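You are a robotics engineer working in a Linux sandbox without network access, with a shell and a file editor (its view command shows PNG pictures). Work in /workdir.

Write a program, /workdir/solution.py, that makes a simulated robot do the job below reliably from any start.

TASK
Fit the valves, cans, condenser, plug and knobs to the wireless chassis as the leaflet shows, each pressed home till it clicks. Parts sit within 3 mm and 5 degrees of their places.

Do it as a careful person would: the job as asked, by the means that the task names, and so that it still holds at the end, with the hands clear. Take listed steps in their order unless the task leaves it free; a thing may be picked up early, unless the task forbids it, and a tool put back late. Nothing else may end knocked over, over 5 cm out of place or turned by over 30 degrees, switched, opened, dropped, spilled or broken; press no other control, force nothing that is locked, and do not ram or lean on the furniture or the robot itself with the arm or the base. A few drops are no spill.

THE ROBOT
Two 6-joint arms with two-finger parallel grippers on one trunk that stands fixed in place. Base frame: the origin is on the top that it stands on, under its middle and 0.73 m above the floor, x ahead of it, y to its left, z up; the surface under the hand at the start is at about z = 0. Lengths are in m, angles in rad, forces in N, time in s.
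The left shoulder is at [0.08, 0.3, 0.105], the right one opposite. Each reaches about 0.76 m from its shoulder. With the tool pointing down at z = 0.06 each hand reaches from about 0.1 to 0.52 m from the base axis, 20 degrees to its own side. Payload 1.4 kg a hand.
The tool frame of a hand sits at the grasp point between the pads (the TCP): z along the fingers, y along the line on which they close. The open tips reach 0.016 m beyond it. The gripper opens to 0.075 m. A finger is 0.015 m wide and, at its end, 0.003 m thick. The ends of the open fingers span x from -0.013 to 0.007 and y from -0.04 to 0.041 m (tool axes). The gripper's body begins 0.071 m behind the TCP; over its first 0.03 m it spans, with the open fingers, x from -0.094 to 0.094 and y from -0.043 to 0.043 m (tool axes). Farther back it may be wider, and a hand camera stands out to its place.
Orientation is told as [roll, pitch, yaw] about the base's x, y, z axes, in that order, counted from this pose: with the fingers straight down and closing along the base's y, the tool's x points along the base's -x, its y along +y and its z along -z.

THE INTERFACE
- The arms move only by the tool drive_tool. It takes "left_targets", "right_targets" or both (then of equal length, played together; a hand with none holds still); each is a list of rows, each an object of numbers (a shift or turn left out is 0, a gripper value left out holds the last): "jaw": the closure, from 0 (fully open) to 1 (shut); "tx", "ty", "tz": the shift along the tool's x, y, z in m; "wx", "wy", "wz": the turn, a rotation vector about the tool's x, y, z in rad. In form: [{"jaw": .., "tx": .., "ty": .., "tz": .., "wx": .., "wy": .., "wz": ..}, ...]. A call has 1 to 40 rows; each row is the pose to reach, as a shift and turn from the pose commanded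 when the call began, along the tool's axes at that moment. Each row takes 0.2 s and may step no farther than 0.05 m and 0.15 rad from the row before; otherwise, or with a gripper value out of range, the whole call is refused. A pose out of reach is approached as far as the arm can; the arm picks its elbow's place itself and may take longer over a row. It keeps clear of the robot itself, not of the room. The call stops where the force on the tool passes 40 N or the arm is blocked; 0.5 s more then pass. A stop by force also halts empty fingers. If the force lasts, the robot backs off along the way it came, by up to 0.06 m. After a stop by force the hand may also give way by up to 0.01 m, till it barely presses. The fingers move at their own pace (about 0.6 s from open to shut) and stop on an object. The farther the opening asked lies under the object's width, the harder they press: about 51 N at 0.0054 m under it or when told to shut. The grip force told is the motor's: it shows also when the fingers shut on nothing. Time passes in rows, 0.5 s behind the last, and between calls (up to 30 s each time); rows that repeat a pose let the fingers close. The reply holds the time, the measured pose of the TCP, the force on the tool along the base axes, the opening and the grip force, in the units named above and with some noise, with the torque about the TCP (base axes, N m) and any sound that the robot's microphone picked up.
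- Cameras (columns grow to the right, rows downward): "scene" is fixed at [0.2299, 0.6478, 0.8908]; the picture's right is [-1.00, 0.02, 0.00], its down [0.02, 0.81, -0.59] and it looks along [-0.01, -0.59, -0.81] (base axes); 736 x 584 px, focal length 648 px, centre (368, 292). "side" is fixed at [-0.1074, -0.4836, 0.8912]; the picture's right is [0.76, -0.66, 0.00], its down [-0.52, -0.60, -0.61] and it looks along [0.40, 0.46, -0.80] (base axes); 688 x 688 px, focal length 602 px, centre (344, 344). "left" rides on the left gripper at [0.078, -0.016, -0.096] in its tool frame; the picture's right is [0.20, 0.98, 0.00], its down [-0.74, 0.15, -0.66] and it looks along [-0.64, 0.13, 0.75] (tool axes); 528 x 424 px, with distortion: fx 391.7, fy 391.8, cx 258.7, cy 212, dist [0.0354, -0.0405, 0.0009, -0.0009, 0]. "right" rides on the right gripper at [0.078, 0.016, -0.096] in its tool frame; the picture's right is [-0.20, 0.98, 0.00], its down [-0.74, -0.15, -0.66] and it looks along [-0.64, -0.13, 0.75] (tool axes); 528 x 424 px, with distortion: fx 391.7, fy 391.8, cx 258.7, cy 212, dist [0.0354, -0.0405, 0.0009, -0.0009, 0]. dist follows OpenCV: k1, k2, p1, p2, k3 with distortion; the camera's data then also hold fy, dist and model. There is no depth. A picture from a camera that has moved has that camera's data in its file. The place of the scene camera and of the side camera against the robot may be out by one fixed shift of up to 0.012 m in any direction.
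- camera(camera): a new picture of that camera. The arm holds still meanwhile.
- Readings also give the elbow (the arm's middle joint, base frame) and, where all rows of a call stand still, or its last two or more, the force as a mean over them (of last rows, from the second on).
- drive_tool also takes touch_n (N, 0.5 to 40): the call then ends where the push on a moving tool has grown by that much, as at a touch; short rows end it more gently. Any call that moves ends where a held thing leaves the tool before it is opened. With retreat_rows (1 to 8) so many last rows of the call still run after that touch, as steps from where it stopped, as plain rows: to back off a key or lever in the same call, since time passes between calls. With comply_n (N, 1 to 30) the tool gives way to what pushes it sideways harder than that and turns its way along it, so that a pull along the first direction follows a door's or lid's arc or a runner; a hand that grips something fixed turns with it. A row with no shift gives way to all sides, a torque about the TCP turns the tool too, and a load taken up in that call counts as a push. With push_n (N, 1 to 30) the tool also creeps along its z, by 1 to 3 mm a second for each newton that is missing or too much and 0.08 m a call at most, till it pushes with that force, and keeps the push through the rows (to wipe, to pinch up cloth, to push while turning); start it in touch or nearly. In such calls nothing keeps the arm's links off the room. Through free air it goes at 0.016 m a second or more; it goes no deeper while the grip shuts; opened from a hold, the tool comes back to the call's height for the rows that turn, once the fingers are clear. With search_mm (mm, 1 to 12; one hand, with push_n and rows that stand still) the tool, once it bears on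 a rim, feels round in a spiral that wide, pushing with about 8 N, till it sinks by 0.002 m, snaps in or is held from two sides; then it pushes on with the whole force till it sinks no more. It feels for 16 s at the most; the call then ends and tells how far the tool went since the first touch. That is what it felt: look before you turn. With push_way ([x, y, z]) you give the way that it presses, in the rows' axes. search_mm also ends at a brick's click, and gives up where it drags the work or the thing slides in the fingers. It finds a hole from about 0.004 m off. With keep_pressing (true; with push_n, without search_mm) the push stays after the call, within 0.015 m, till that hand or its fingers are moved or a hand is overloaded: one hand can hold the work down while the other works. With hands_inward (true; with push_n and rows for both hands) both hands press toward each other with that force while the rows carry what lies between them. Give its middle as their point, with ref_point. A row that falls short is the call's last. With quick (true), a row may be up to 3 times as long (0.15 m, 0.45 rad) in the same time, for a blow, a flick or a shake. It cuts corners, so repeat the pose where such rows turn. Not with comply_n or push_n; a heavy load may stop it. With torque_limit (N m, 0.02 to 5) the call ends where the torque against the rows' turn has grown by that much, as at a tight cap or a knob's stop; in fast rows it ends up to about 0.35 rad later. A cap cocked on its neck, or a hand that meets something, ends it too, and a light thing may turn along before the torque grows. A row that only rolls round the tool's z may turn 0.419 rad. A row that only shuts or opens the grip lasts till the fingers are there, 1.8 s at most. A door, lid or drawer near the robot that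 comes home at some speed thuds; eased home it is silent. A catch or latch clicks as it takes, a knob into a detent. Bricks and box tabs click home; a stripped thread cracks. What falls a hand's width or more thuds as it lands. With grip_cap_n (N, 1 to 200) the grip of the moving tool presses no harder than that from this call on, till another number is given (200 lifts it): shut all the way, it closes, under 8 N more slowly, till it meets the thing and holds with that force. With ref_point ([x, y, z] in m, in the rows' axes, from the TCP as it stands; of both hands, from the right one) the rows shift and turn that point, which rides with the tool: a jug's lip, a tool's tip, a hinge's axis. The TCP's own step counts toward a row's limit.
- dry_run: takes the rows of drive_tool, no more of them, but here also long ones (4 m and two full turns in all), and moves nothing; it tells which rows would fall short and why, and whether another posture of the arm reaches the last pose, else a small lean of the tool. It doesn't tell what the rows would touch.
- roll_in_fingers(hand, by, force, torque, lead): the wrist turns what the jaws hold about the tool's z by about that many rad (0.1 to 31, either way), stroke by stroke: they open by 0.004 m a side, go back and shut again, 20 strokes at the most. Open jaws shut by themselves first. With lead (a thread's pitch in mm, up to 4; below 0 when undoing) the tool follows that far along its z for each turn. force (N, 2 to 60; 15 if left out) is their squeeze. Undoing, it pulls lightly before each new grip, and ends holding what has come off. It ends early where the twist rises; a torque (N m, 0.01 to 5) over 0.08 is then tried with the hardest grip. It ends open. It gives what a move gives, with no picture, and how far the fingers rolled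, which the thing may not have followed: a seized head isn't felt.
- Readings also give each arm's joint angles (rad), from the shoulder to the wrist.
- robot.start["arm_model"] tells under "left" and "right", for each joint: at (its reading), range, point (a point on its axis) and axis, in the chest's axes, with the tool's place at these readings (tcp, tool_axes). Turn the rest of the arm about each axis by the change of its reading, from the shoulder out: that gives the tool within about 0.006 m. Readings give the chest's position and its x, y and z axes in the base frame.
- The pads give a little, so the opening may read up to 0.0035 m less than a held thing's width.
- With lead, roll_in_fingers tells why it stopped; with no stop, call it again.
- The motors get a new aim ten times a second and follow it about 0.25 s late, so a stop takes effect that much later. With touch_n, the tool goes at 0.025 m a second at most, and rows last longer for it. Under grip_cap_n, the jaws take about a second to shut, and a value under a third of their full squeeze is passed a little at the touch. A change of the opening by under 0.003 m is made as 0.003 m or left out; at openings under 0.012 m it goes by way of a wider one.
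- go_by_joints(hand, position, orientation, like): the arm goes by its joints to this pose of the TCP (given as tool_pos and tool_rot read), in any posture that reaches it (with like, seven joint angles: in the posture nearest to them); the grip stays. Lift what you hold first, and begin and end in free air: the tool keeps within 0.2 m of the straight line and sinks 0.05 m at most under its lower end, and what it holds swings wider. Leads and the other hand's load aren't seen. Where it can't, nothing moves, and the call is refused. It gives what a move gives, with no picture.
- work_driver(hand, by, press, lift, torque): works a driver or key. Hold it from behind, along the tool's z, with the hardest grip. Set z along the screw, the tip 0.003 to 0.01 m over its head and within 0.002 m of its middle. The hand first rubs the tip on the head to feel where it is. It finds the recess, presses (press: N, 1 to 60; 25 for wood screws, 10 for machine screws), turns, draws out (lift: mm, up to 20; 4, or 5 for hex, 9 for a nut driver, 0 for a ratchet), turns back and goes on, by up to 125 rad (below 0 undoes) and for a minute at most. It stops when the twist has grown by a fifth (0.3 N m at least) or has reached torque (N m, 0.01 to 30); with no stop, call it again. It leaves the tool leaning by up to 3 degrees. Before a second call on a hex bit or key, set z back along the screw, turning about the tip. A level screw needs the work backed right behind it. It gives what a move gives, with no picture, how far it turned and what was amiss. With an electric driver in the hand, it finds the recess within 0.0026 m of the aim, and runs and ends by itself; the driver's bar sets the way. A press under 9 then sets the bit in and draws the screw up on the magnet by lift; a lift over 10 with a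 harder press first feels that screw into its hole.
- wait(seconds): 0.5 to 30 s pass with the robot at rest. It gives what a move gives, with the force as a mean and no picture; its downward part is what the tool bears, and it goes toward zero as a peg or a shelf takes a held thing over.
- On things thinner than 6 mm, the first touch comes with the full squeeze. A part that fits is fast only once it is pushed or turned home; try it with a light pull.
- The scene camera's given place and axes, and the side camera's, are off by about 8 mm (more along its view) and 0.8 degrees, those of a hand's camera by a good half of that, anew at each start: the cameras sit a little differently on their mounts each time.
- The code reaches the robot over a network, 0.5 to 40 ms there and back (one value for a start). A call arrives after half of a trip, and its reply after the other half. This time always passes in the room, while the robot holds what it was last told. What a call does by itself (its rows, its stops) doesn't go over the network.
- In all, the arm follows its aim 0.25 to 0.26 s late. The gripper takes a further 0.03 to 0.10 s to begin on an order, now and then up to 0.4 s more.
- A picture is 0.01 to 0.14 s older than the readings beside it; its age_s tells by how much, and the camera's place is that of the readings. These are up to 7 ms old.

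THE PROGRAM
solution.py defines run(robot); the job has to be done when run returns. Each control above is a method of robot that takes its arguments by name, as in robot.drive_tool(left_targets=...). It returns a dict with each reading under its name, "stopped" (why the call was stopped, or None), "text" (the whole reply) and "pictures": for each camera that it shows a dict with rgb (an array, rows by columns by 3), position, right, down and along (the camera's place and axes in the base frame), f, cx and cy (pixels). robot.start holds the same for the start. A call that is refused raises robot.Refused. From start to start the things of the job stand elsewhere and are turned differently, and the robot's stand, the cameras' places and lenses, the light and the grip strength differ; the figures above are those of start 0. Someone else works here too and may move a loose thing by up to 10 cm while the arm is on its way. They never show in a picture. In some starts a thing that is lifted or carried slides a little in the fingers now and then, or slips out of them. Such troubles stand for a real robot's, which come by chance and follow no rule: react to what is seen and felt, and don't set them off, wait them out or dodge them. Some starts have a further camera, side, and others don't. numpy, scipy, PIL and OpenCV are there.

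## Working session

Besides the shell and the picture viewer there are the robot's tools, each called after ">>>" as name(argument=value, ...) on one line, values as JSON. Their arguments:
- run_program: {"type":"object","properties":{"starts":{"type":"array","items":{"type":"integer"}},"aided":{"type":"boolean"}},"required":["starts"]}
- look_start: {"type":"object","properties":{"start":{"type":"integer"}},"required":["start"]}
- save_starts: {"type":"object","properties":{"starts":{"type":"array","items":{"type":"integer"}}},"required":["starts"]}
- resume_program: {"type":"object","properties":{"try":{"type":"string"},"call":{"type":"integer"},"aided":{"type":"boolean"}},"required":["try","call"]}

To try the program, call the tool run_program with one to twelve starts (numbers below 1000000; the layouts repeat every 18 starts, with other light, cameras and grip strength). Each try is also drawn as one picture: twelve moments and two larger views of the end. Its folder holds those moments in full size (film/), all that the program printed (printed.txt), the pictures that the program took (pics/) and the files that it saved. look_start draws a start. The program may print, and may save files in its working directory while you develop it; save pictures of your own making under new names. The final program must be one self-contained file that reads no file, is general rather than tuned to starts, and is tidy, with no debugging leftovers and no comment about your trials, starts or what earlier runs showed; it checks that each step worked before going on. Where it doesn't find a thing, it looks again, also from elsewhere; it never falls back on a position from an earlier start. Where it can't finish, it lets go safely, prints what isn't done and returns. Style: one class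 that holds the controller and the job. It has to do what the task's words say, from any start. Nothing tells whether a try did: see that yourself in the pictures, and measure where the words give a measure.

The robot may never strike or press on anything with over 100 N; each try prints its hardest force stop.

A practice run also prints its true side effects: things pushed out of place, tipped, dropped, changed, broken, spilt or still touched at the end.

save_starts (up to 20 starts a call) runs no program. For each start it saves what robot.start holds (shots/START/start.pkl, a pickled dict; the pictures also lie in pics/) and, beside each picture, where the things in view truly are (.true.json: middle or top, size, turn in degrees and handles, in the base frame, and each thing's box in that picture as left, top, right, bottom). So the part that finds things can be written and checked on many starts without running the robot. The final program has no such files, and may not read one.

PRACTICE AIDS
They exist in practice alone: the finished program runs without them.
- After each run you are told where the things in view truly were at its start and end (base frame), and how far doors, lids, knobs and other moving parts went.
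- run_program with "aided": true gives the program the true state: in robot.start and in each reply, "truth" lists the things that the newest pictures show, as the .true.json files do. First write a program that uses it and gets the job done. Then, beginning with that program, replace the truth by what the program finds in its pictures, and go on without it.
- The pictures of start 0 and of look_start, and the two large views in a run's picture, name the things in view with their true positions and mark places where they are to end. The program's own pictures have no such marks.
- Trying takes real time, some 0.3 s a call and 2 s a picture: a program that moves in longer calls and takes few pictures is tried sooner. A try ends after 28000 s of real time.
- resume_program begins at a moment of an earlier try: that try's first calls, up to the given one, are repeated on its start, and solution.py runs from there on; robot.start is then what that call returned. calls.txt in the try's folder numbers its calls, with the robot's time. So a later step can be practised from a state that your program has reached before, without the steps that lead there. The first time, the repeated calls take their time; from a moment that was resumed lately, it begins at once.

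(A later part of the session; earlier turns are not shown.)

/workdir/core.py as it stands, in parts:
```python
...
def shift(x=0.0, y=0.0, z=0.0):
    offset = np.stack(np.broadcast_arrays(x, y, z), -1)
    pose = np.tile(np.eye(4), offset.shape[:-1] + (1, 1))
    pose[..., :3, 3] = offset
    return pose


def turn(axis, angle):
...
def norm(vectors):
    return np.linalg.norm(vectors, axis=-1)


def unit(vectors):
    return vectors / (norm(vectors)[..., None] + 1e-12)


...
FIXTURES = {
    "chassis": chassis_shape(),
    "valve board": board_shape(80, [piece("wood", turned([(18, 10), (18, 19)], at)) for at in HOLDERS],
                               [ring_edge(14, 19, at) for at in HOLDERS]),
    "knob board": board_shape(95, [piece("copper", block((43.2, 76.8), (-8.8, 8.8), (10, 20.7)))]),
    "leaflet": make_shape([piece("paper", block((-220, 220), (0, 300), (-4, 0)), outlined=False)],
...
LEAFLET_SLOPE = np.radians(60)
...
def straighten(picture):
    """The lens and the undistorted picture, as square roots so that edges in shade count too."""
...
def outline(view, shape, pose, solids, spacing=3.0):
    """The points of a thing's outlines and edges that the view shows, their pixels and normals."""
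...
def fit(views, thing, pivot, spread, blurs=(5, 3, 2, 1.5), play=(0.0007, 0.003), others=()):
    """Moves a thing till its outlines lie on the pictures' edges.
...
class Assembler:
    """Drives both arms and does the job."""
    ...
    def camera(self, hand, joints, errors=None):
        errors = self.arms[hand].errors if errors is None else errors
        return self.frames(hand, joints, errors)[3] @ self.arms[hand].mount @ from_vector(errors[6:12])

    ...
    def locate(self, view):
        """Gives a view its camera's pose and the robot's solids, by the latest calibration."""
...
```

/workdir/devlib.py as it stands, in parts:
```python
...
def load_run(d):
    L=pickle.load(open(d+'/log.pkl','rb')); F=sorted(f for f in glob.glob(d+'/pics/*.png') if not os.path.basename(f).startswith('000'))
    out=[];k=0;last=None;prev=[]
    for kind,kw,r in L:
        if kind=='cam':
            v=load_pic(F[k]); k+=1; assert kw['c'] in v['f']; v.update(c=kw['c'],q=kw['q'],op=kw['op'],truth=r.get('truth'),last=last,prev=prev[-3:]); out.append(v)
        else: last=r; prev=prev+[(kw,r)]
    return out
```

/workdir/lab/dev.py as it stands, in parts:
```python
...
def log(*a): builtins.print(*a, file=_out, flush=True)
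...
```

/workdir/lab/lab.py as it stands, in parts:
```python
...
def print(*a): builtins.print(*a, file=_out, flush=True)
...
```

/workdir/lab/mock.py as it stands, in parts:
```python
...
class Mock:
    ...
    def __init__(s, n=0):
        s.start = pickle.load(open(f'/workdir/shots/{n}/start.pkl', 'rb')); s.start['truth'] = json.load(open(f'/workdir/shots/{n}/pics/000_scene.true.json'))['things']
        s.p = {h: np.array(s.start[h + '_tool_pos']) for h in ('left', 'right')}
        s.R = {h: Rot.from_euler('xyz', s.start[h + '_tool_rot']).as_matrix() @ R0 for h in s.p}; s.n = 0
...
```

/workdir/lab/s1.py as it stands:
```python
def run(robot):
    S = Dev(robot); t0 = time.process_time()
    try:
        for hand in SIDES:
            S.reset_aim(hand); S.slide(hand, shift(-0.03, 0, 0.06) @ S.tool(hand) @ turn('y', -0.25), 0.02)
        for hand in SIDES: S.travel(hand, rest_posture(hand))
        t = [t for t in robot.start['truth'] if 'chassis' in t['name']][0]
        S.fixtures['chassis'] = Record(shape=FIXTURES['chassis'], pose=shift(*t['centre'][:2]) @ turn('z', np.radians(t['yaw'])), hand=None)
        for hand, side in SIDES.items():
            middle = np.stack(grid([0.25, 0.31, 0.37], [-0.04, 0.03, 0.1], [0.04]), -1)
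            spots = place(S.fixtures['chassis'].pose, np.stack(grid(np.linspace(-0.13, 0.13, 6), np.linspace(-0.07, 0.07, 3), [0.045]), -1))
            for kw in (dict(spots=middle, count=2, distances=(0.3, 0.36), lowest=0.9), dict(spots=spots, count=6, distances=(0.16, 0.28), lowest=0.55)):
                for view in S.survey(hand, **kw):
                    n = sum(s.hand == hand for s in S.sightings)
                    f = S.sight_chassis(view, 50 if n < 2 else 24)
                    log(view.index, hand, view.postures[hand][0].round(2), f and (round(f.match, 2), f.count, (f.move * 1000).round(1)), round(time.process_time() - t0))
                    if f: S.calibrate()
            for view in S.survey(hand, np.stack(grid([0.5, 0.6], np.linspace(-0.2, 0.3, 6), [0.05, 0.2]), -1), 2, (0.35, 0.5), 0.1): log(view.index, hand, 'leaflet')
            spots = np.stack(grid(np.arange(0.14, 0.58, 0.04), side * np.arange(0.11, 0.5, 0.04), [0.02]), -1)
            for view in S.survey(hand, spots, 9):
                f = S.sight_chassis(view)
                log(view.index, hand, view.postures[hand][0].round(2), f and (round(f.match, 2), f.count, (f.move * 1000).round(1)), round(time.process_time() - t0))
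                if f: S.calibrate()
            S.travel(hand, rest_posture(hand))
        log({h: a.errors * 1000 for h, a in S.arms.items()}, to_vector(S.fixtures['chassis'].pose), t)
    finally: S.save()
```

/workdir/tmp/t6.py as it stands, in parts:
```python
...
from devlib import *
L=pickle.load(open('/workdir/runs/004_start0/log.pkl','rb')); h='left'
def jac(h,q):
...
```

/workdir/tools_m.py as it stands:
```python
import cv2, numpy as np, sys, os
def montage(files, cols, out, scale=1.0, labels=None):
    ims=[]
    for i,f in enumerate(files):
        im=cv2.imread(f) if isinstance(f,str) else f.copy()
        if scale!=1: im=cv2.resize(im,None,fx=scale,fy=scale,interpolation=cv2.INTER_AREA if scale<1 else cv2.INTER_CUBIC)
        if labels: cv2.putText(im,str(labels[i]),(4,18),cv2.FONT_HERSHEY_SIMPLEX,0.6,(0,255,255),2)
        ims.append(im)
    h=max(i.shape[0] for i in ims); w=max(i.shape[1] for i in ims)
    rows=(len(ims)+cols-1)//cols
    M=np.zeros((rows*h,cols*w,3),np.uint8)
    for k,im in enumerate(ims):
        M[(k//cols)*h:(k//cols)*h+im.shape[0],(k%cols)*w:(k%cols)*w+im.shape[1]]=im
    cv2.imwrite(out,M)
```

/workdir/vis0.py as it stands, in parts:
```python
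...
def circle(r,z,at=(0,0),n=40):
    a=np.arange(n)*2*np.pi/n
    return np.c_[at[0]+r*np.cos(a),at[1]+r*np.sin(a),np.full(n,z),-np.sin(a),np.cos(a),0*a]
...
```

>>> run_program(starts=[10,11,12,13,14,15,16,17], aided=true)

```text
start 10: the program ran to its end; ended at 238 s after 107 calls; force stops 0; side effects: none; picture: runs/017_start10/film.png
truly, at the start (base frame, m): wireless chassis middle [0.274, 0.106, 0.04], turned -93.0 degrees; red valve middle [0.273, 0.275, 0.016], turned -90.0 degrees; gold valve middle [0.32, 0.468, 0.021], turned 69.0 degrees; grey valve middle [0.415, 0.412, 0.044], turned -90.0 degrees; slim glass valve middle [0.218, 0.385, 0.021], turned 98.0 degrees; fat glass valve middle [0.357, 0.339, 0.03], turned 103.0 degrees; screening can middle [0.321, -0.098, 0.029], turned 126.0 degrees; screening can middle [0.444, -0.181, 0.029], turned 141.0 degrees; blue condenser middle [0.378, -0.236, 0.025], turned 174.0 degrees; brown knob middle [0.24, -0.093, 0.02], turned 162.0 degrees; cream knob middle [0.391, -0.106, 0.02], turned 139.0 degrees; brown knob middle [0.285, -0.222, 0.02], turned 139.0 degrees; black voltage plug middle [0.297, -0.265, 0.017], turned -5.0 degrees; valve board middle [0.34, 0.37, 0.01], turned -90.0 degrees; yellow shirt middle [0.317, -0.379, 0.024], its own corners (two of the hem, then the upper outer ends) [[0.221, -0.366, 0.005], [0.403, -0.291, 0.003], [0.36, -0.354, 0.008], [0.323, -0.434, 0.003]], the middle of its top edge [0.293, -0.313, 0.001], 20% lying open; knob board middle [0.34, -0.175, 0.011], turned -90.0 degrees
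truly, at the end (base frame, m): wireless chassis middle [0.274, 0.106, 0.04], turned -93.0 degrees; red valve middle [0.273, 0.275, 0.016], turned -90.0 degrees; gold valve middle [0.32, 0.468, 0.021], turned 69.0 degrees; grey valve middle [0.415, 0.412, 0.044], turned -90.0 degrees; slim glass valve middle [0.218, 0.385, 0.021], turned 98.0 degrees; fat glass valve middle [0.357, 0.339, 0.03], turned 103.0 degrees; screening can middle [0.321, -0.098, 0.029], turned 126.0 degrees; screening can middle [0.444, -0.181, 0.029], turned 141.0 degrees; blue condenser middle [0.378, -0.236, 0.025], turned 174.0 degrees; brown knob middle [0.24, -0.093, 0.02], turned 162.0 degrees; cream knob middle [0.391, -0.106, 0.02], turned 139.0 degrees; brown knob middle [0.285, -0.222, 0.02], turned 139.0 degrees; black voltage plug middle [0.297, -0.265, 0.017], turned -5.0 degrees; yellow shirt middle [0.317, -0.379, 0.024], its own corners (two of the hem, then the upper outer ends) [[0.221, -0.366, 0.005], [0.403, -0.291, 0.003], [0.36, -0.354, 0.008], [0.323, -0.434, 0.003]], the middle of its top edge [0.293, -0.313, 0.001], 20% lying open; valve board middle [0.34, 0.37, 0.01], turned -90.0 degrees; checked cloth middle [0.33, 0.578, 0.022], its own corners [[0.298, 0.488, 0.001], [0.413, 0.552, 0.001], [0.427, 0.58, 0.001], [0.192, 0.629, 0.001]], 28% lying open

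start 11: the program ran to its end; ended at 238 s after 108 calls; force stops 0; side effects: none; picture: runs/017_start11/film.png
truly, at the start (base frame, m): wireless chassis middle [0.252, 0.024, 0.04], turned -173.0 degrees; red valve middle [0.377, 0.384, 0.015], turned 87.0 degrees; gold valve middle [0.28, 0.38, 0.016], turned 116.0 degrees; grey valve middle [0.312, 0.197, 0.025], turned 25.0 degrees; slim glass valve middle [0.181, 0.199, 0.025], turned 90.0 degrees; fat glass valve middle [0.213, 0.263, 0.03], turned -73.0 degrees; screening can middle [0.386, -0.208, 0.029], turned 34.0 degrees; screening can middle [0.508, -0.337, 0.019], turned 151.0 degrees; blue condenser middle [0.342, -0.33, 0.025], turned 148.0 degrees; brown knob middle [0.188, -0.224, 0.02], turned 167.0 degrees; cream knob middle [0.29, -0.255, 0.02], turned -90.0 degrees; brown knob middle [0.26, -0.317, 0.02], turned -68.0 degrees; black voltage plug middle [0.311, -0.203, 0.017], turned 15.0 degrees; valve board middle [0.29, 0.27, 0.01], turned -90.0 degrees; knob board middle [0.29, -0.275, 0.011], turned -90.0 degrees; checked cloth middle [0.279, 0.477, 0.022], its own corners [[0.247, 0.388, 0.001], [0.363, 0.452, 0.001], [0.377, 0.48, 0.001], [0.142, 0.529, 0.001]], 28% lying open
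truly, at the end (base frame, m): wireless chassis middle [0.252, 0.024, 0.04], turned -173.0 degrees; red valve middle [0.377, 0.384, 0.015], turned 87.0 degrees; gold valve middle [0.28, 0.38, 0.016], turned 116.0 degrees; grey valve middle [0.312, 0.197, 0.025], turned 25.0 degrees; slim glass valve middle [0.181, 0.199, 0.025], turned 90.0 degrees; fat glass valve middle [0.213, 0.263, 0.03], turned -73.0 degrees; screening can middle [0.386, -0.208, 0.029], turned 34.0 degrees; screening can middle [0.508, -0.337, 0.019], turned 151.0 degrees; blue condenser middle [0.342, -0.33, 0.025], turned 148.0 degrees; brown knob middle [0.188, -0.224, 0.02], turned 167.0 degrees; cream knob middle [0.29, -0.255, 0.02], turned -90.0 degrees; brown knob middle [0.26, -0.317, 0.02], turned -68.0 degrees; black voltage plug middle [0.311, -0.203, 0.017], turned 15.0 degrees; yellow shirt middle [0.267, -0.479, 0.024], its own corners (two of the hem, then the upper outer ends) [[0.171, -0.466, 0.005], [0.353, -0.391, 0.003], [0.31, -0.454, 0.008], [0.273, -0.534, 0.003]], the middle of its top edge [0.243, -0.413, 0.001], 20% lying open; checked cloth middle [0.279, 0.477, 0.022], its own corners [[0.247, 0.388, 0.001], [0.363, 0.452, 0.001], [0.377, 0.48, 0.001], [0.142, 0.529, 0.001]], 28% lying open; knob board middle [0.29, -0.275, 0.011], turned -90.0 degrees

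start 12: the program ran to its end; ended at 245 s after 107 calls; force stops 0; side effects: none; picture: runs/017_start12/film.png
truly, at the start (base frame, m): wireless chassis middle [0.271, -0.046, 0.04], turned -158.0 degrees; red valve middle [0.457, 0.343, 0.016], turned 48.0 degrees; gold valve middle [0.415, 0.178, 0.053], turned -90.0 degrees; grey valve middle [0.176, 0.148, 0.015], turned 16.0 degrees; slim glass valve middle [0.338, 0.306, 0.023], turned 45.0 degrees; fat glass valve middle [0.355, 0.157, 0.03], turned -34.0 degrees; screening can middle [0.415, -0.263, 0.036], turned -90.0 degrees; screening can middle [0.415, -0.325, 0.036], turned -90.0 degrees; blue condenser middle [0.512, -0.239, 0.015], turned -115.0 degrees; brown knob middle [0.237, -0.388, 0.02], turned 88.0 degrees; cream knob middle [0.34, -0.305, 0.02], turned -90.0 degrees; brown knob middle [0.288, -0.328, 0.02], turned 118.0 degrees; black voltage plug middle [0.364, -0.22, 0.013], turned -89.0 degrees; knob board middle [0.34, -0.325, 0.011], turned -90.0 degrees; valve board middle [0.34, 0.22, 0.01], turned -90.0 degrees; checked cloth middle [0.329, 0.427, 0.022], its own corners [[0.297, 0.338, 0.001], [0.413, 0.402, 0.001], [0.427, 0.43, 0.001], [0.192, 0.479, 0.001]], 28% lying open
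truly, at the end (base frame, m): wireless chassis middle [0.271, -0.046, 0.04], turned -158.0 degrees; red valve middle [0.457, 0.343, 0.016], turned 48.0 degrees; gold valve middle [0.415, 0.178, 0.053], turned -90.0 degrees; grey valve middle [0.176, 0.148, 0.015], turned 16.0 degrees; slim glass valve middle [0.338, 0.306, 0.023], turned 45.0 degrees; fat glass valve middle [0.355, 0.157, 0.03], turned -34.0 degrees; screening can middle [0.415, -0.263, 0.036], turned -90.0 degrees; screening can middle [0.415, -0.325, 0.036], turned -90.0 degrees; blue condenser middle [0.512, -0.239, 0.015], turned -115.0 degrees; brown knob middle [0.237, -0.388, 0.02], turned 88.0 degrees; cream knob middle [0.34, -0.305, 0.02], turned -90.0 degrees; brown knob middle [0.288, -0.328, 0.02], turned 118.0 degrees; black voltage plug middle [0.364, -0.22, 0.013], turned -89.0 degrees; checked cloth middle [0.329, 0.427, 0.022], its own corners [[0.297, 0.338, 0.001], [0.413, 0.402, 0.001], [0.427, 0.43, 0.001], [0.192, 0.479, 0.001]], 28% lying open; yellow shirt middle [0.317, -0.529, 0.024], its own corners (two of the hem, then the upper outer ends) [[0.221, -0.516, 0.005], [0.403, -0.441, 0.003], [0.36, -0.504, 0.008], [0.323, -0.584, 0.003]], the middle of its top edge [0.293, -0.463, 0.001], 20% lying open; knob board middle [0.34, -0.325, 0.011], turned -90.0 degrees

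start 13: the program ran to its end; ended at 252 s after 112 calls; force stops 0; side effects: none; picture: runs/017_start13/film.png
truly, at the start (base frame, m): wireless chassis middle [0.282, 0.056, 0.04], turned -141.0 degrees; red valve middle [0.355, 0.358, 0.026], turned -143.0 degrees; gold valve middle [0.415, 0.278, 0.053], turned -90.0 degrees; grey valve middle [0.469, 0.341, 0.02], turned -49.0 degrees; slim glass valve middle [0.239, 0.261, 0.024], turned 24.0 degrees; fat glass valve middle [0.364, 0.261, 0.03], turned -9.0 degrees; screening can middle [0.415, -0.163, 0.036], turned -90.0 degrees; screening can middle [0.401, -0.237, 0.029], turned -111.0 degrees; blue condenser middle [0.473, -0.215, 0.02], turned 67.0 degrees; brown knob middle [0.22, -0.225, 0.015], turned -130.0 degrees; cream knob middle [0.34, -0.205, 0.02], turned -90.0 degrees; brown knob middle [0.282, -0.229, 0.02], turned -104.0 degrees; black voltage plug middle [0.363, -0.163, 0.017], turned 180.0 degrees; valve board middle [0.34, 0.32, 0.01], turned -90.0 degrees; knob board middle [0.34, -0.225, 0.011], turned -90.0 degrees; yellow shirt middle [0.317, -0.429, 0.024], its own corners (two of the hem, then the upper outer ends) [[0.221, -0.416, 0.005], [0.403, -0.341, 0.003], [0.36, -0.404, 0.008], [0.323, -0.484, 0.003]], the middle of its top edge [0.293, -0.363, 0.001], 20% lying open
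truly, at the end (base frame, m): wireless chassis middle [0.282, 0.056, 0.04], turned -141.0 degrees; red valve middle [0.355, 0.358, 0.026], turned -143.0 degrees; gold valve middle [0.415, 0.278, 0.053], turned -90.0 degrees; grey valve middle [0.469, 0.341, 0.02], turned -49.0 degrees; slim glass valve middle [0.239, 0.261, 0.024], turned 24.0 degrees; fat glass valve middle [0.364, 0.261, 0.03], turned -9.0 degrees; screening can middle [0.415, -0.163, 0.036], turned -90.0 degrees; screening can middle [0.401, -0.237, 0.029], turned -111.0 degrees; blue condenser middle [0.473, -0.215, 0.02], turned 67.0 degrees; brown knob middle [0.22, -0.225, 0.015], turned -130.0 degrees; cream knob middle [0.34, -0.205, 0.02], turned -90.0 degrees; brown knob middle [0.282, -0.229, 0.02], turned -104.0 degrees; black voltage plug middle [0.363, -0.163, 0.017], turned 180.0 degrees; yellow shirt middle [0.317, -0.429, 0.024], its own corners (two of the hem, then the upper outer ends) [[0.221, -0.416, 0.005], [0.403, -0.341, 0.003], [0.36, -0.404, 0.008], [0.323, -0.484, 0.003]], the middle of its top edge [0.293, -0.363, 0.001], 20% lying open; checked cloth middle [0.329, 0.527, 0.022], its own corners [[0.297, 0.438, 0.001], [0.413, 0.502, 0.001], [0.427, 0.53, 0.001], [0.192, 0.579, 0.001]], 28% lying open; valve board middle [0.34, 0.32, 0.01], turned -90.0 degrees

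start 14: the program ran to its end; ended at 233 s after 106 calls; force stops 0; side effects: none; picture: runs/017_start14/film.png
truly, at the start (base frame, m): wireless chassis middle [0.32, 0.044, 0.04], turned 175.0 degrees; red valve middle [0.256, 0.295, 0.049], turned -81.0 degrees; gold valve middle [0.31, 0.323, 0.027], turned -135.0 degrees; grey valve middle [0.368, 0.213, 0.025], turned -42.0 degrees; slim glass valve middle [0.431, 0.347, 0.025], turned 107.0 degrees; fat glass valve middle [0.336, 0.266, 0.05], turned -81.0 degrees; screening can middle [0.415, -0.213, 0.036], turned -90.0 degrees; screening can middle [0.469, -0.297, 0.024], turned 35.0 degrees; blue condenser middle [0.415, -0.337, 0.04], turned -90.0 degrees; brown knob middle [0.225, -0.175, 0.016], turned -63.0 degrees; cream knob middle [0.348, -0.187, 0.02], turned -108.0 degrees; brown knob middle [0.247, -0.284, 0.02], turned -87.0 degrees; black voltage plug middle [0.313, -0.356, 0.017], turned -150.0 degrees; valve board middle [0.336, 0.266, 0.01], turned -81.0 degrees; knob board middle [0.34, -0.275, 0.011], turned -90.0 degrees; checked cloth middle [0.329, 0.477, 0.022], its own corners [[0.297, 0.388, 0.001], [0.413, 0.452, 0.001], [0.427, 0.48, 0.001], [0.192, 0.529, 0.001]], 28% lying open
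truly, at the end (base frame, m): wireless chassis middle [0.32, 0.044, 0.04], turned 175.0 degrees; red valve middle [0.256, 0.295, 0.049], turned -81.0 degrees; gold valve middle [0.31, 0.323, 0.027], turned -135.0 degrees; grey valve middle [0.368, 0.213, 0.025], turned -42.0 degrees; slim glass valve middle [0.431, 0.347, 0.025], turned 107.0 degrees; fat glass valve middle [0.336, 0.266, 0.05], turned -81.0 degrees; screening can middle [0.415, -0.213, 0.036], turned -90.0 degrees; screening can middle [0.469, -0.297, 0.024], turned 35.0 degrees; blue condenser middle [0.415, -0.337, 0.04], turned -90.0 degrees; brown knob middle [0.225, -0.175, 0.016], turned -63.0 degrees; cream knob middle [0.348, -0.187, 0.02], turned -108.0 degrees; brown knob middle [0.247, -0.284, 0.02], turned -87.0 degrees; black voltage plug middle [0.313, -0.356, 0.017], turned -150.0 degrees; yellow shirt middle [0.317, -0.479, 0.024], its own corners (two of the hem, then the upper outer ends) [[0.221, -0.466, 0.005], [0.403, -0.391, 0.003], [0.36, -0.454, 0.008], [0.323, -0.534, 0.003]], the middle of its top edge [0.293, -0.413, 0.001], 20% lying open; checked cloth middle [0.329, 0.477, 0.022], its own corners [[0.297, 0.388, 0.001], [0.413, 0.452, 0.001], [0.427, 0.48, 0.001], [0.192, 0.529, 0.001]], 28% lying open; knob board middle [0.34, -0.275, 0.011], turned -90.0 degrees

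start 15: the program ran to its end; ended at 251 s after 110 calls; force stops 0; side effects: none; picture: runs/017_start15/film.png
truly, at the start (base frame, m): wireless chassis middle [0.33, -0.045, 0.04], turned -90.0 degrees; red valve middle [0.321, 0.298, 0.026], turned -172.0 degrees; gold valve middle [0.357, 0.155, 0.027], turned -112.0 degrees; grey valve middle [0.415, 0.262, 0.044], turned -90.0 degrees; slim glass valve middle [0.187, 0.179, 0.015], turned -172.0 degrees; fat glass valve middle [0.487, 0.154, 0.02], turned 0.0 degrees; screening can middle [0.415, -0.263, 0.036], turned -90.0 degrees; screening can middle [0.437, -0.324, 0.029], turned -52.0 degrees; blue condenser middle [0.512, -0.361, 0.015], turned -136.0 degrees; brown knob middle [0.292, -0.408, 0.02], turned -11.0 degrees; cream knob middle [0.349, -0.241, 0.02], turned -16.0 degrees; brown knob middle [0.265, -0.355, 0.02], turned -90.0 degrees; black voltage plug middle [0.238, -0.263, 0.017], turned -57.0 degrees; knob board middle [0.34, -0.325, 0.011], turned -90.0 degrees; valve board middle [0.34, 0.22, 0.01], turned -90.0 degrees; checked cloth middle [0.329, 0.427, 0.022], its own corners [[0.297, 0.338, 0.001], [0.413, 0.402, 0.001], [0.427, 0.43, 0.001], [0.192, 0.479, 0.001]], 28% lying open
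truly, at the end (base frame, m): wireless chassis middle [0.33, -0.045, 0.04], turned -90.0 degrees; red valve middle [0.321, 0.298, 0.026], turned -172.0 degrees; gold valve middle [0.357, 0.155, 0.027], turned -112.0 degrees; grey valve middle [0.415, 0.262, 0.044], turned -90.0 degrees; slim glass valve middle [0.187, 0.179, 0.015], turned -172.0 degrees; fat glass valve middle [0.487, 0.154, 0.02], turned 0.0 degrees; screening can middle [0.415, -0.263, 0.036], turned -90.0 degrees; screening can middle [0.437, -0.324, 0.029], turned -52.0 degrees; blue condenser middle [0.512, -0.361, 0.015], turned -136.0 degrees; brown knob middle [0.292, -0.408, 0.02], turned -11.0 degrees; cream knob middle [0.349, -0.241, 0.02], turned -16.0 degrees; brown knob middle [0.265, -0.355, 0.02], turned -90.0 degrees; black voltage plug middle [0.238, -0.263, 0.017], turned -57.0 degrees; yellow shirt middle [0.317, -0.529, 0.024], its own corners (two of the hem, then the upper outer ends) [[0.221, -0.516, 0.005], [0.403, -0.441, 0.003], [0.36, -0.504, 0.008], [0.323, -0.584, 0.003]], the middle of its top edge [0.293, -0.463, 0.001], 20% lying open; checked cloth middle [0.329, 0.427, 0.022], its own corners [[0.297, 0.338, 0.001], [0.413, 0.402, 0.001], [0.427, 0.43, 0.001], [0.192, 0.479, 0.001]], 28% lying open; knob board middle [0.34, -0.325, 0.011], turned -90.0 degrees

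start 16: the program ran to its end; ended at 217 s after 101 calls; force stops 0; side effects: none; picture: runs/017_start16/film.png
truly, at the start (base frame, m): wireless chassis middle [0.304, 0.002, 0.04], turned 16.0 degrees; red valve middle [0.168, 0.124, 0.016], turned 49.0 degrees; gold valve middle [0.415, 0.228, 0.053], turned -90.0 degrees; grey valve middle [0.314, 0.338, 0.025], turned -144.0 degrees; slim glass valve middle [0.341, 0.196, 0.024], turned 7.0 degrees; fat glass valve middle [0.34, 0.27, 0.05], turned -90.0 degrees; screening can middle [0.445, -0.196, 0.029], turned 77.0 degrees; screening can middle [0.372, -0.272, 0.029], turned 10.0 degrees; blue condenser middle [0.534, -0.388, 0.015], turned 138.0 degrees; brown knob middle [0.241, -0.358, 0.02], turned -92.0 degrees; cream knob middle [0.283, -0.232, 0.02], turned -93.0 degrees; brown knob middle [0.248, -0.31, 0.02], turned 24.0 degrees; black voltage plug middle [0.397, -0.348, 0.017], turned 46.0 degrees; valve board middle [0.34, 0.27, 0.01], turned -90.0 degrees; knob board middle [0.34, -0.275, 0.011], turned -90.0 degrees; checked cloth middle [0.329, 0.477, 0.022], its own corners [[0.297, 0.388, 0.001], [0.413, 0.452, 0.001], [0.427, 0.48, 0.001], [0.192, 0.529, 0.001]], 28% lying open
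truly, at the end (base frame, m): wireless chassis middle [0.304, 0.002, 0.04], turned 16.0 degrees; red valve middle [0.168, 0.124, 0.016], turned 49.0 degrees; gold valve middle [0.415, 0.228, 0.053], turned -90.0 degrees; grey valve middle [0.314, 0.338, 0.025], turned -144.0 degrees; slim glass valve middle [0.341, 0.196, 0.024], turned 7.0 degrees; fat glass valve middle [0.34, 0.27, 0.05], turned -90.0 degrees; screening can middle [0.445, -0.196, 0.029], turned 77.0 degrees; screening can middle [0.372, -0.272, 0.029], turned 10.0 degrees; blue condenser middle [0.534, -0.388, 0.015], turned 138.0 degrees; brown knob middle [0.241, -0.358, 0.02], turned -92.0 degrees; cream knob middle [0.283, -0.232, 0.02], turned -93.0 degrees; brown knob middle [0.248, -0.31, 0.02], turned 24.0 degrees; black voltage plug middle [0.397, -0.348, 0.017], turned 46.0 degrees; yellow shirt middle [0.317, -0.479, 0.024], its own corners (two of the hem, then the upper outer ends) [[0.221, -0.466, 0.005], [0.403, -0.391, 0.003], [0.36, -0.454, 0.008], [0.323, -0.534, 0.003]], the middle of its top edge [0.293, -0.413, 0.001], 20% lying open; checked cloth middle [0.329, 0.477, 0.022], its own corners [[0.297, 0.388, 0.001], [0.413, 0.452, 0.001], [0.427, 0.48, 0.001], [0.192, 0.529, 0.001]], 28% lying open; knob board middle [0.34, -0.275, 0.011], turned -90.0 degrees

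start 17: the program ran to its end; ended at 219 s after 104 calls; force stops 0; side effects: none; picture: runs/017_start17/film.png
truly, at the start (base frame, m): wireless chassis middle [0.298, 0.029, 0.04], turned 1.0 degrees; red valve middle [0.361, 0.262, 0.026], turned -1.0 degrees; gold valve middle [0.415, 0.278, 0.053], turned -90.0 degrees; grey valve middle [0.328, 0.417, 0.019], turned 64.0 degrees; slim glass valve middle [0.313, 0.287, 0.025], turned 5.0 degrees; fat glass valve middle [0.249, 0.461, 0.02], turned -109.0 degrees; screening can middle [0.314, -0.137, 0.029], turned 170.0 degrees; screening can middle [0.501, -0.236, 0.019], turned 5.0 degrees; blue condenser middle [0.415, -0.287, 0.04], turned -90.0 degrees; brown knob middle [0.28, -0.301, 0.02], turned 47.0 degrees; cream knob middle [0.422, -0.136, 0.02], turned -15.0 degrees; brown knob middle [0.265, -0.255, 0.02], turned -90.0 degrees; black voltage plug middle [0.34, -0.285, 0.026], turned -90.0 degrees; valve board middle [0.34, 0.32, 0.01], turned -90.0 degrees; knob board middle [0.34, -0.225, 0.011], turned -90.0 degrees; yellow shirt middle [0.317, -0.429, 0.024], its own corners (two of the hem, then the upper outer ends) [[0.221, -0.416, 0.005], [0.403, -0.341, 0.003], [0.36, -0.404, 0.008], [0.323, -0.484, 0.003]], the middle of its top edge [0.293, -0.363, 0.001], 20% lying open
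truly, at the end (base frame, m): wireless chassis middle [0.298, 0.029, 0.04], turned 1.0 degrees; red valve middle [0.361, 0.262, 0.026], turned -1.0 degrees; gold valve middle [0.415, 0.278, 0.053], turned -90.0 degrees; grey valve middle [0.328, 0.417, 0.019], turned 64.0 degrees; slim glass valve middle [0.313, 0.287, 0.025], turned 5.0 degrees; fat glass valve middle [0.249, 0.461, 0.02], turned -109.0 degrees; screening can middle [0.314, -0.137, 0.029], turned 170.0 degrees; screening can middle [0.501, -0.236, 0.019], turned 5.0 degrees; blue condenser middle [0.415, -0.287, 0.04], turned -90.0 degrees; brown knob middle [0.28, -0.301, 0.02], turned 47.0 degrees; cream knob middle [0.422, -0.136, 0.02], turned -15.0 degrees; brown knob middle [0.265, -0.255, 0.02], turned -90.0 degrees; black voltage plug middle [0.34, -0.285, 0.026], turned -90.0 degrees; yellow shirt middle [0.317, -0.429, 0.024], its own corners (two of the hem, then the upper outer ends) [[0.221, -0.416, 0.005], [0.403, -0.341, 0.003], [0.36, -0.404, 0.008], [0.323, -0.484, 0.003]], the middle of its top edge [0.293, -0.363, 0.001], 20% lying open; checked cloth middle [0.329, 0.527, 0.022], its own corners [[0.298, 0.438, 0.001], [0.413, 0.502, 0.001], [0.427, 0.53, 0.001], [0.192, 0.579, 0.001]], 28% lying open; valve board middle [0.34, 0.32, 0.01], turned -90.0 degrees
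```

```bash
cd /workdir
mkdir -p off; cat > off/data.py <<'E'
import sys, os, glob, json, pickle, numpy as np, cv2
sys.path.insert(0, '/workdir')
from core import *
import core
from tools_m import montage
np.set_printoptions(precision=4, suppress=True, linewidth=220)
def run_dir(n): return sorted(glob.glob(f'/workdir/runs/01[567]_start{n}'))[-1]
class Fake:
    class Refused(Exception): pass
    def __init__(s, n): s.start = pickle.load(open(f'/workdir/shots/{n % 18}/start.pkl', 'rb'))
def truth_of(n):
    out = []
    for f in ('scene', 'side', 'left', 'right'):
        p = f'/workdir/shots/{n % 18}/pics/000_{f}.true.json'
        if os.path.exists(p):
            for t in json.load(open(p))['things']:
                if not any(u['name'] == t['name'] and np.linalg.norm(np.subtract(u['centre'], t['centre'])) < 0.02 for u in out): out.append(t)
    return out
def load(n=None, d=None, which=None):
    d = d or run_dir(n); n = int(d.split('start')[-1]); L = pickle.load(open(d + '/log.pkl', 'rb'))
    S = Assembler(Fake(n)); S.L = L
    for h, a in S.arms.items(): a.errors, a.mount = L['errors'][h], L['mounts'][h]
    for k, p in L['fixtures'].items(): S.fixtures[k] = Record(shape=FIXTURES[k], pose=p, hand=None, name=k)
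    S.sightings = [Record(**s) for s in L['sightings']]
    files = [f for f in sorted(glob.glob(d + '/pics/*.png'), key=lambda f: int(os.path.basename(f).split('_')[0])) if not os.path.basename(f).startswith('000')]
    views = []
    for i, (v, f) in enumerate(zip(L['views'], files)):
        if which is not None and i not in which: continue
        pic = dict(v['picture'], rgb=cv2.imread(f)[..., ::-1]); lens, tone = straighten(pic)
        views.append(S.locate(Record(hand=v['hand'], lens=lens, tone=tone, postures=v['postures'], index=i, file=f, rec=v)))
    return S, views
def bgr(view, gain=1): return np.ascontiguousarray((np.clip((view.tone ** 2 - 0.01) * gain, 0, 1) * 255).astype(np.uint8)[..., ::-1])
def draw(im, view, thing, colour=(0, 255, 0), solids=None, k=1, spacing=3):
    _, px, _ = outline(view, thing.shape, thing.pose, view.robot if solids is None else solids, spacing)
    for x, y in (px + 0.5) * k - 0.5: cv2.circle(im, (int(x * 16), int(y * 16)), 8, colour, -1, cv2.LINE_AA, 4)
    return im
E
python3 - <<'E'
import sys; sys.path.insert(0,'/workdir/off')
from data import *
S,V=load(3)
print(len(V))
montage([bgr(v) for v in V],7,'/workdir/tmp/m.png',0.45,[v.index for v in V])
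for t in truth_of(3): print({k:v for k,v in t.items() if k not in('box',)})
E
```

```text
38
{'name': 'wireless chassis', 'centre': [0.31, 0.01, 0.04], 'size': [0.3, 0.19, 0.08], 'yaw': 153.0, 'tilt': 0, 'foot_top_z': [0.0, 0.08]}
{'name': 'red valve', 'centre': [0.204, 0.354, 0.015], 'size': [0.032, 0.032, 0.078], 'yaw': 120.0, 'tilt': 90, 'foot_top_z': [-0.004, 0.035]}
{'name': 'gold valve', 'centre': [0.415, 0.228, 0.053], 'size': [0.034, 0.034, 0.086], 'yaw': -90.0, 'tilt': 0, 'foot_top_z': [0.01, 0.096]}
{'name': 'grey valve', 'centre': [0.415, 0.312, 0.044], 'size': [0.03, 0.03, 0.068], 'yaw': -90.0, 'tilt': 0, 'foot_top_z': [0.01, 0.078]}
{'name': 'slim glass valve', 'centre': [0.308, 0.193, 0.025], 'size': [0.029, 0.029, 0.088], 'yaw': 101.0, 'tilt': 90, 'foot_top_z': [0.01, 0.039]}
{'name': 'fat glass valve', 'centre': [0.34, 0.27, 0.05], 'size': [0.04, 0.04, 0.08], 'yaw': -90.0, 'tilt': 0, 'foot_top_z': [0.01, 0.09]}
{'name': 'screening can', 'centre': [0.426, -0.183, 0.029], 'size': [0.038, 0.038, 0.052], 'yaw': -38.0, 'tilt': 90, 'foot_top_z': [0.01, 0.048]}
{'name': 'screening can', 'centre': [0.392, -0.295, 0.029], 'size': [0.038, 0.038, 0.052], 'yaw': -34.0, 'tilt': 90, 'foot_top_z': [0.01, 0.048]}
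{'name': 'blue condenser', 'centre': [0.475, -0.33, 0.02], 'size': [0.03, 0.03, 0.06], 'yaw': 1.0, 'tilt': 101, 'foot_top_z': [0.0, 0.041]}
{'name': 'brown knob', 'centre': [0.265, -0.225, 0.02], 'size': [0.027, 0.027, 0.02], 'yaw': -90.0, 'tilt': 0, 'foot_top_z': [0.01, 0.03]}
{'name': 'cream knob', 'centre': [0.33, -0.186, 0.02], 'size': [0.038, 0.038, 0.02], 'yaw': 26.0, 'tilt': 0, 'foot_top_z': [0.01, 0.03]}
{'name': 'brown knob', 'centre': [0.253, -0.29, 0.02], 'size': [0.027, 0.027, 0.02], 'yaw': 88.0, 'tilt': 0, 'foot_top_z': [0.01, 0.03]}
{'name': 'black voltage plug', 'centre': [0.272, -0.173, 0.01], 'size': [0.028, 0.014, 0.03], 'yaw': 180.0, 'tilt': 104, 'foot_top_z': [0.0, 0.021]}
{'name': 'valve board', 'centre': [0.34, 0.27, 0.01], 'size': [0.16, 0.22, 0.019], 'yaw': -90.0, 'tilt': 0, 'foot_top_z': [0.0, 0.019]}
{'name': 'knob board', 'centre': [0.34, -0.275, 0.011], 'size': [0.19, 0.22, 0.021], 'yaw': -90.0, 'tilt': 0, 'foot_top_z': [0.0, 0.021]}
{'name': 'checked cloth', 'centre': [0.329, 0.477, 0.022], 'corners': [[0.429, 0.46, 0.006], [0.278, 0.593, 0.028], [0.192, 0.529, 0.001], [0.297, 0.388, 0.001]], 'top_z': 0.069, 'own_corners': [[0.297, 0.388, 0.001], [0.413, 0.452, 0.001], [0.427, 0.48, 0.001], [0.192, 0.529, 0.001]], 'lies_open': 0.28}
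```

View /workdir/tmp/m.png

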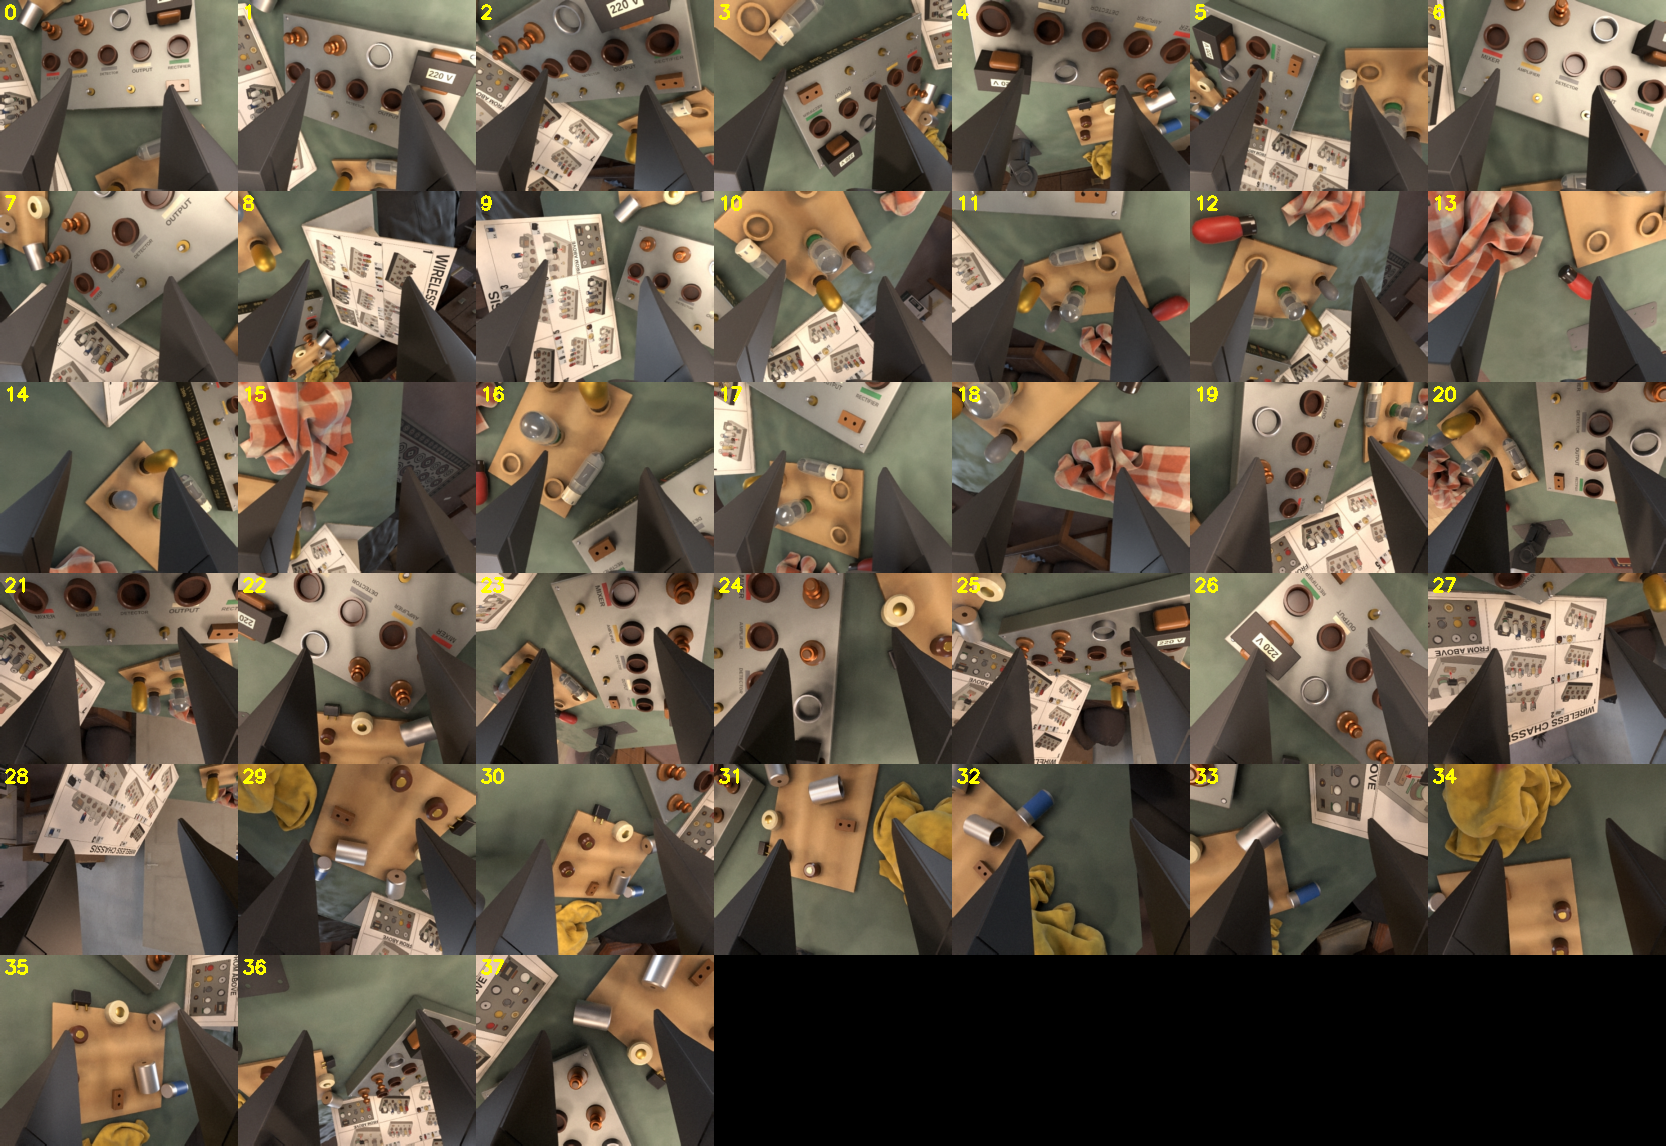

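```bash
cd /workdir; cat > off/f1.py <<'E'
from data import *
S,V=load(3); T=truth_of(3)
th=[]
for t in T:
    if t['name'] in ('valve board','knob board'):
        b=Record(shape=FIXTURES[t['name']],pose=shift(*t['centre'][:2])@turn('z',np.radians(t['yaw'])))
        f=fit(V,b,b.pose,[.01,.01,.003,.01,.01,.05],blurs=(8,5,3,2,1.5),others=[S.fixtures['chassis']]); b.pose=f.pose; print(t['name'],f.match,f.move*1000); th.append(b)
l=Record(shape=FIXTURES['leaflet'],pose=shift(0.49,0.07,0)@turn('z',np.radians(-94))@turn('x',LEAFLET_SLOPE))
th+= [l,S.stands['left'],S.stands['right'],S.pole]
ims=[]
for i in (8,9,27,16,29,20):
    im=bgr(V[i])
    for b in th: draw(im,V[i],b)
    ims.append(im)
montage(ims,3,'/workdir/tmp/m.png',1)
E
cd off; python3 f1.py
```

```text
valve board 0.8767165405884194 [-2.2259 -9.484  -0.206   2.5733  3.7857 16.7876]
knob board 0.886189141798422 [  0.0667   0.3554  -0.8449  -0.2813 -10.9078  15.4502]
```

View /workdir/tmp/m.png

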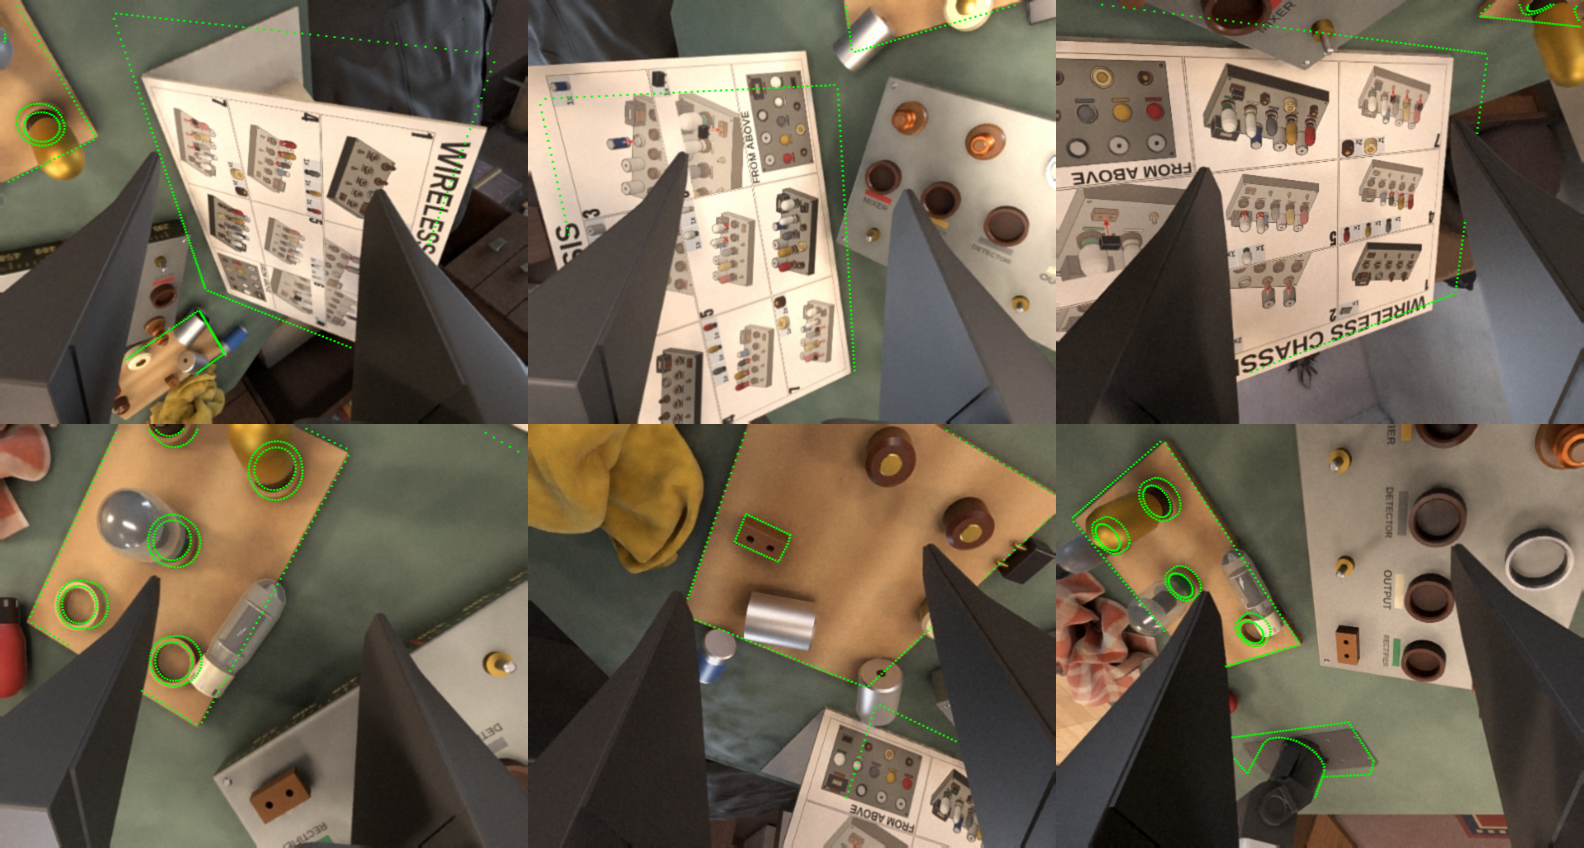

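```bash
cd /workdir; cat > off/f2.py <<'E'
from data import *
S,V=load(3)
def ray(v,p): return v.camera[:3,3], unit(v.camera[:3,:3]@np.linalg.solve(v.lens,np.r_[p,1]))
def tri(*obs):
    A=0;b=0
    for i,p in obs:
        o,d=ray(V[i],p); M=np.eye(3)-np.outer(d,d); A=A+M; b=b+M@o
    return np.linalg.solve(A,b)
def onz(i,p,z=0.002):
    o,d=ray(V[i],p); return o+d*(z-o[2])/d[2]
fl=tri((8,(143,76)),(9,(323,372)),(27,(397,58))); tl=tri((8,(486,127)),(27,(370,311))); fr=onz(9,(278,52)); 
print(fl,tl,fr,onz(29,(297,285)),norm(fl-fr),norm(tl-fl),np.degrees(np.arcsin(unit(tl-fl)[2])),'back',onz(8,(299,7)))
for n in range(18):
    for t in truth_of(n):
        if 'leaf' in t['name'] or 'instr' in t['name']: print(n,t)
print({t['name'] for n in range(18) for t in truth_of(n)})
E
cd off; python3 f2.py
```

```text
[0.5064 0.2294 0.0052] [0.6593 0.2267 0.2679] [ 0.5087 -0.1935  0.002 ] [ 0.5141 -0.1892  0.002 ] 0.4229098648106545 0.30396304894507575 59.79629335726874 back [0.7043 0.2274 0.002 ]
{'grey valve', 'black voltage plug', 'cream knob', 'blue condenser', 'fat glass valve', 'red valve', 'knob board', 'yellow shirt', 'brown knob', 'slim glass valve', 'checked cloth', 'wireless chassis', 'valve board', 'screening can', 'gold valve'}
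```

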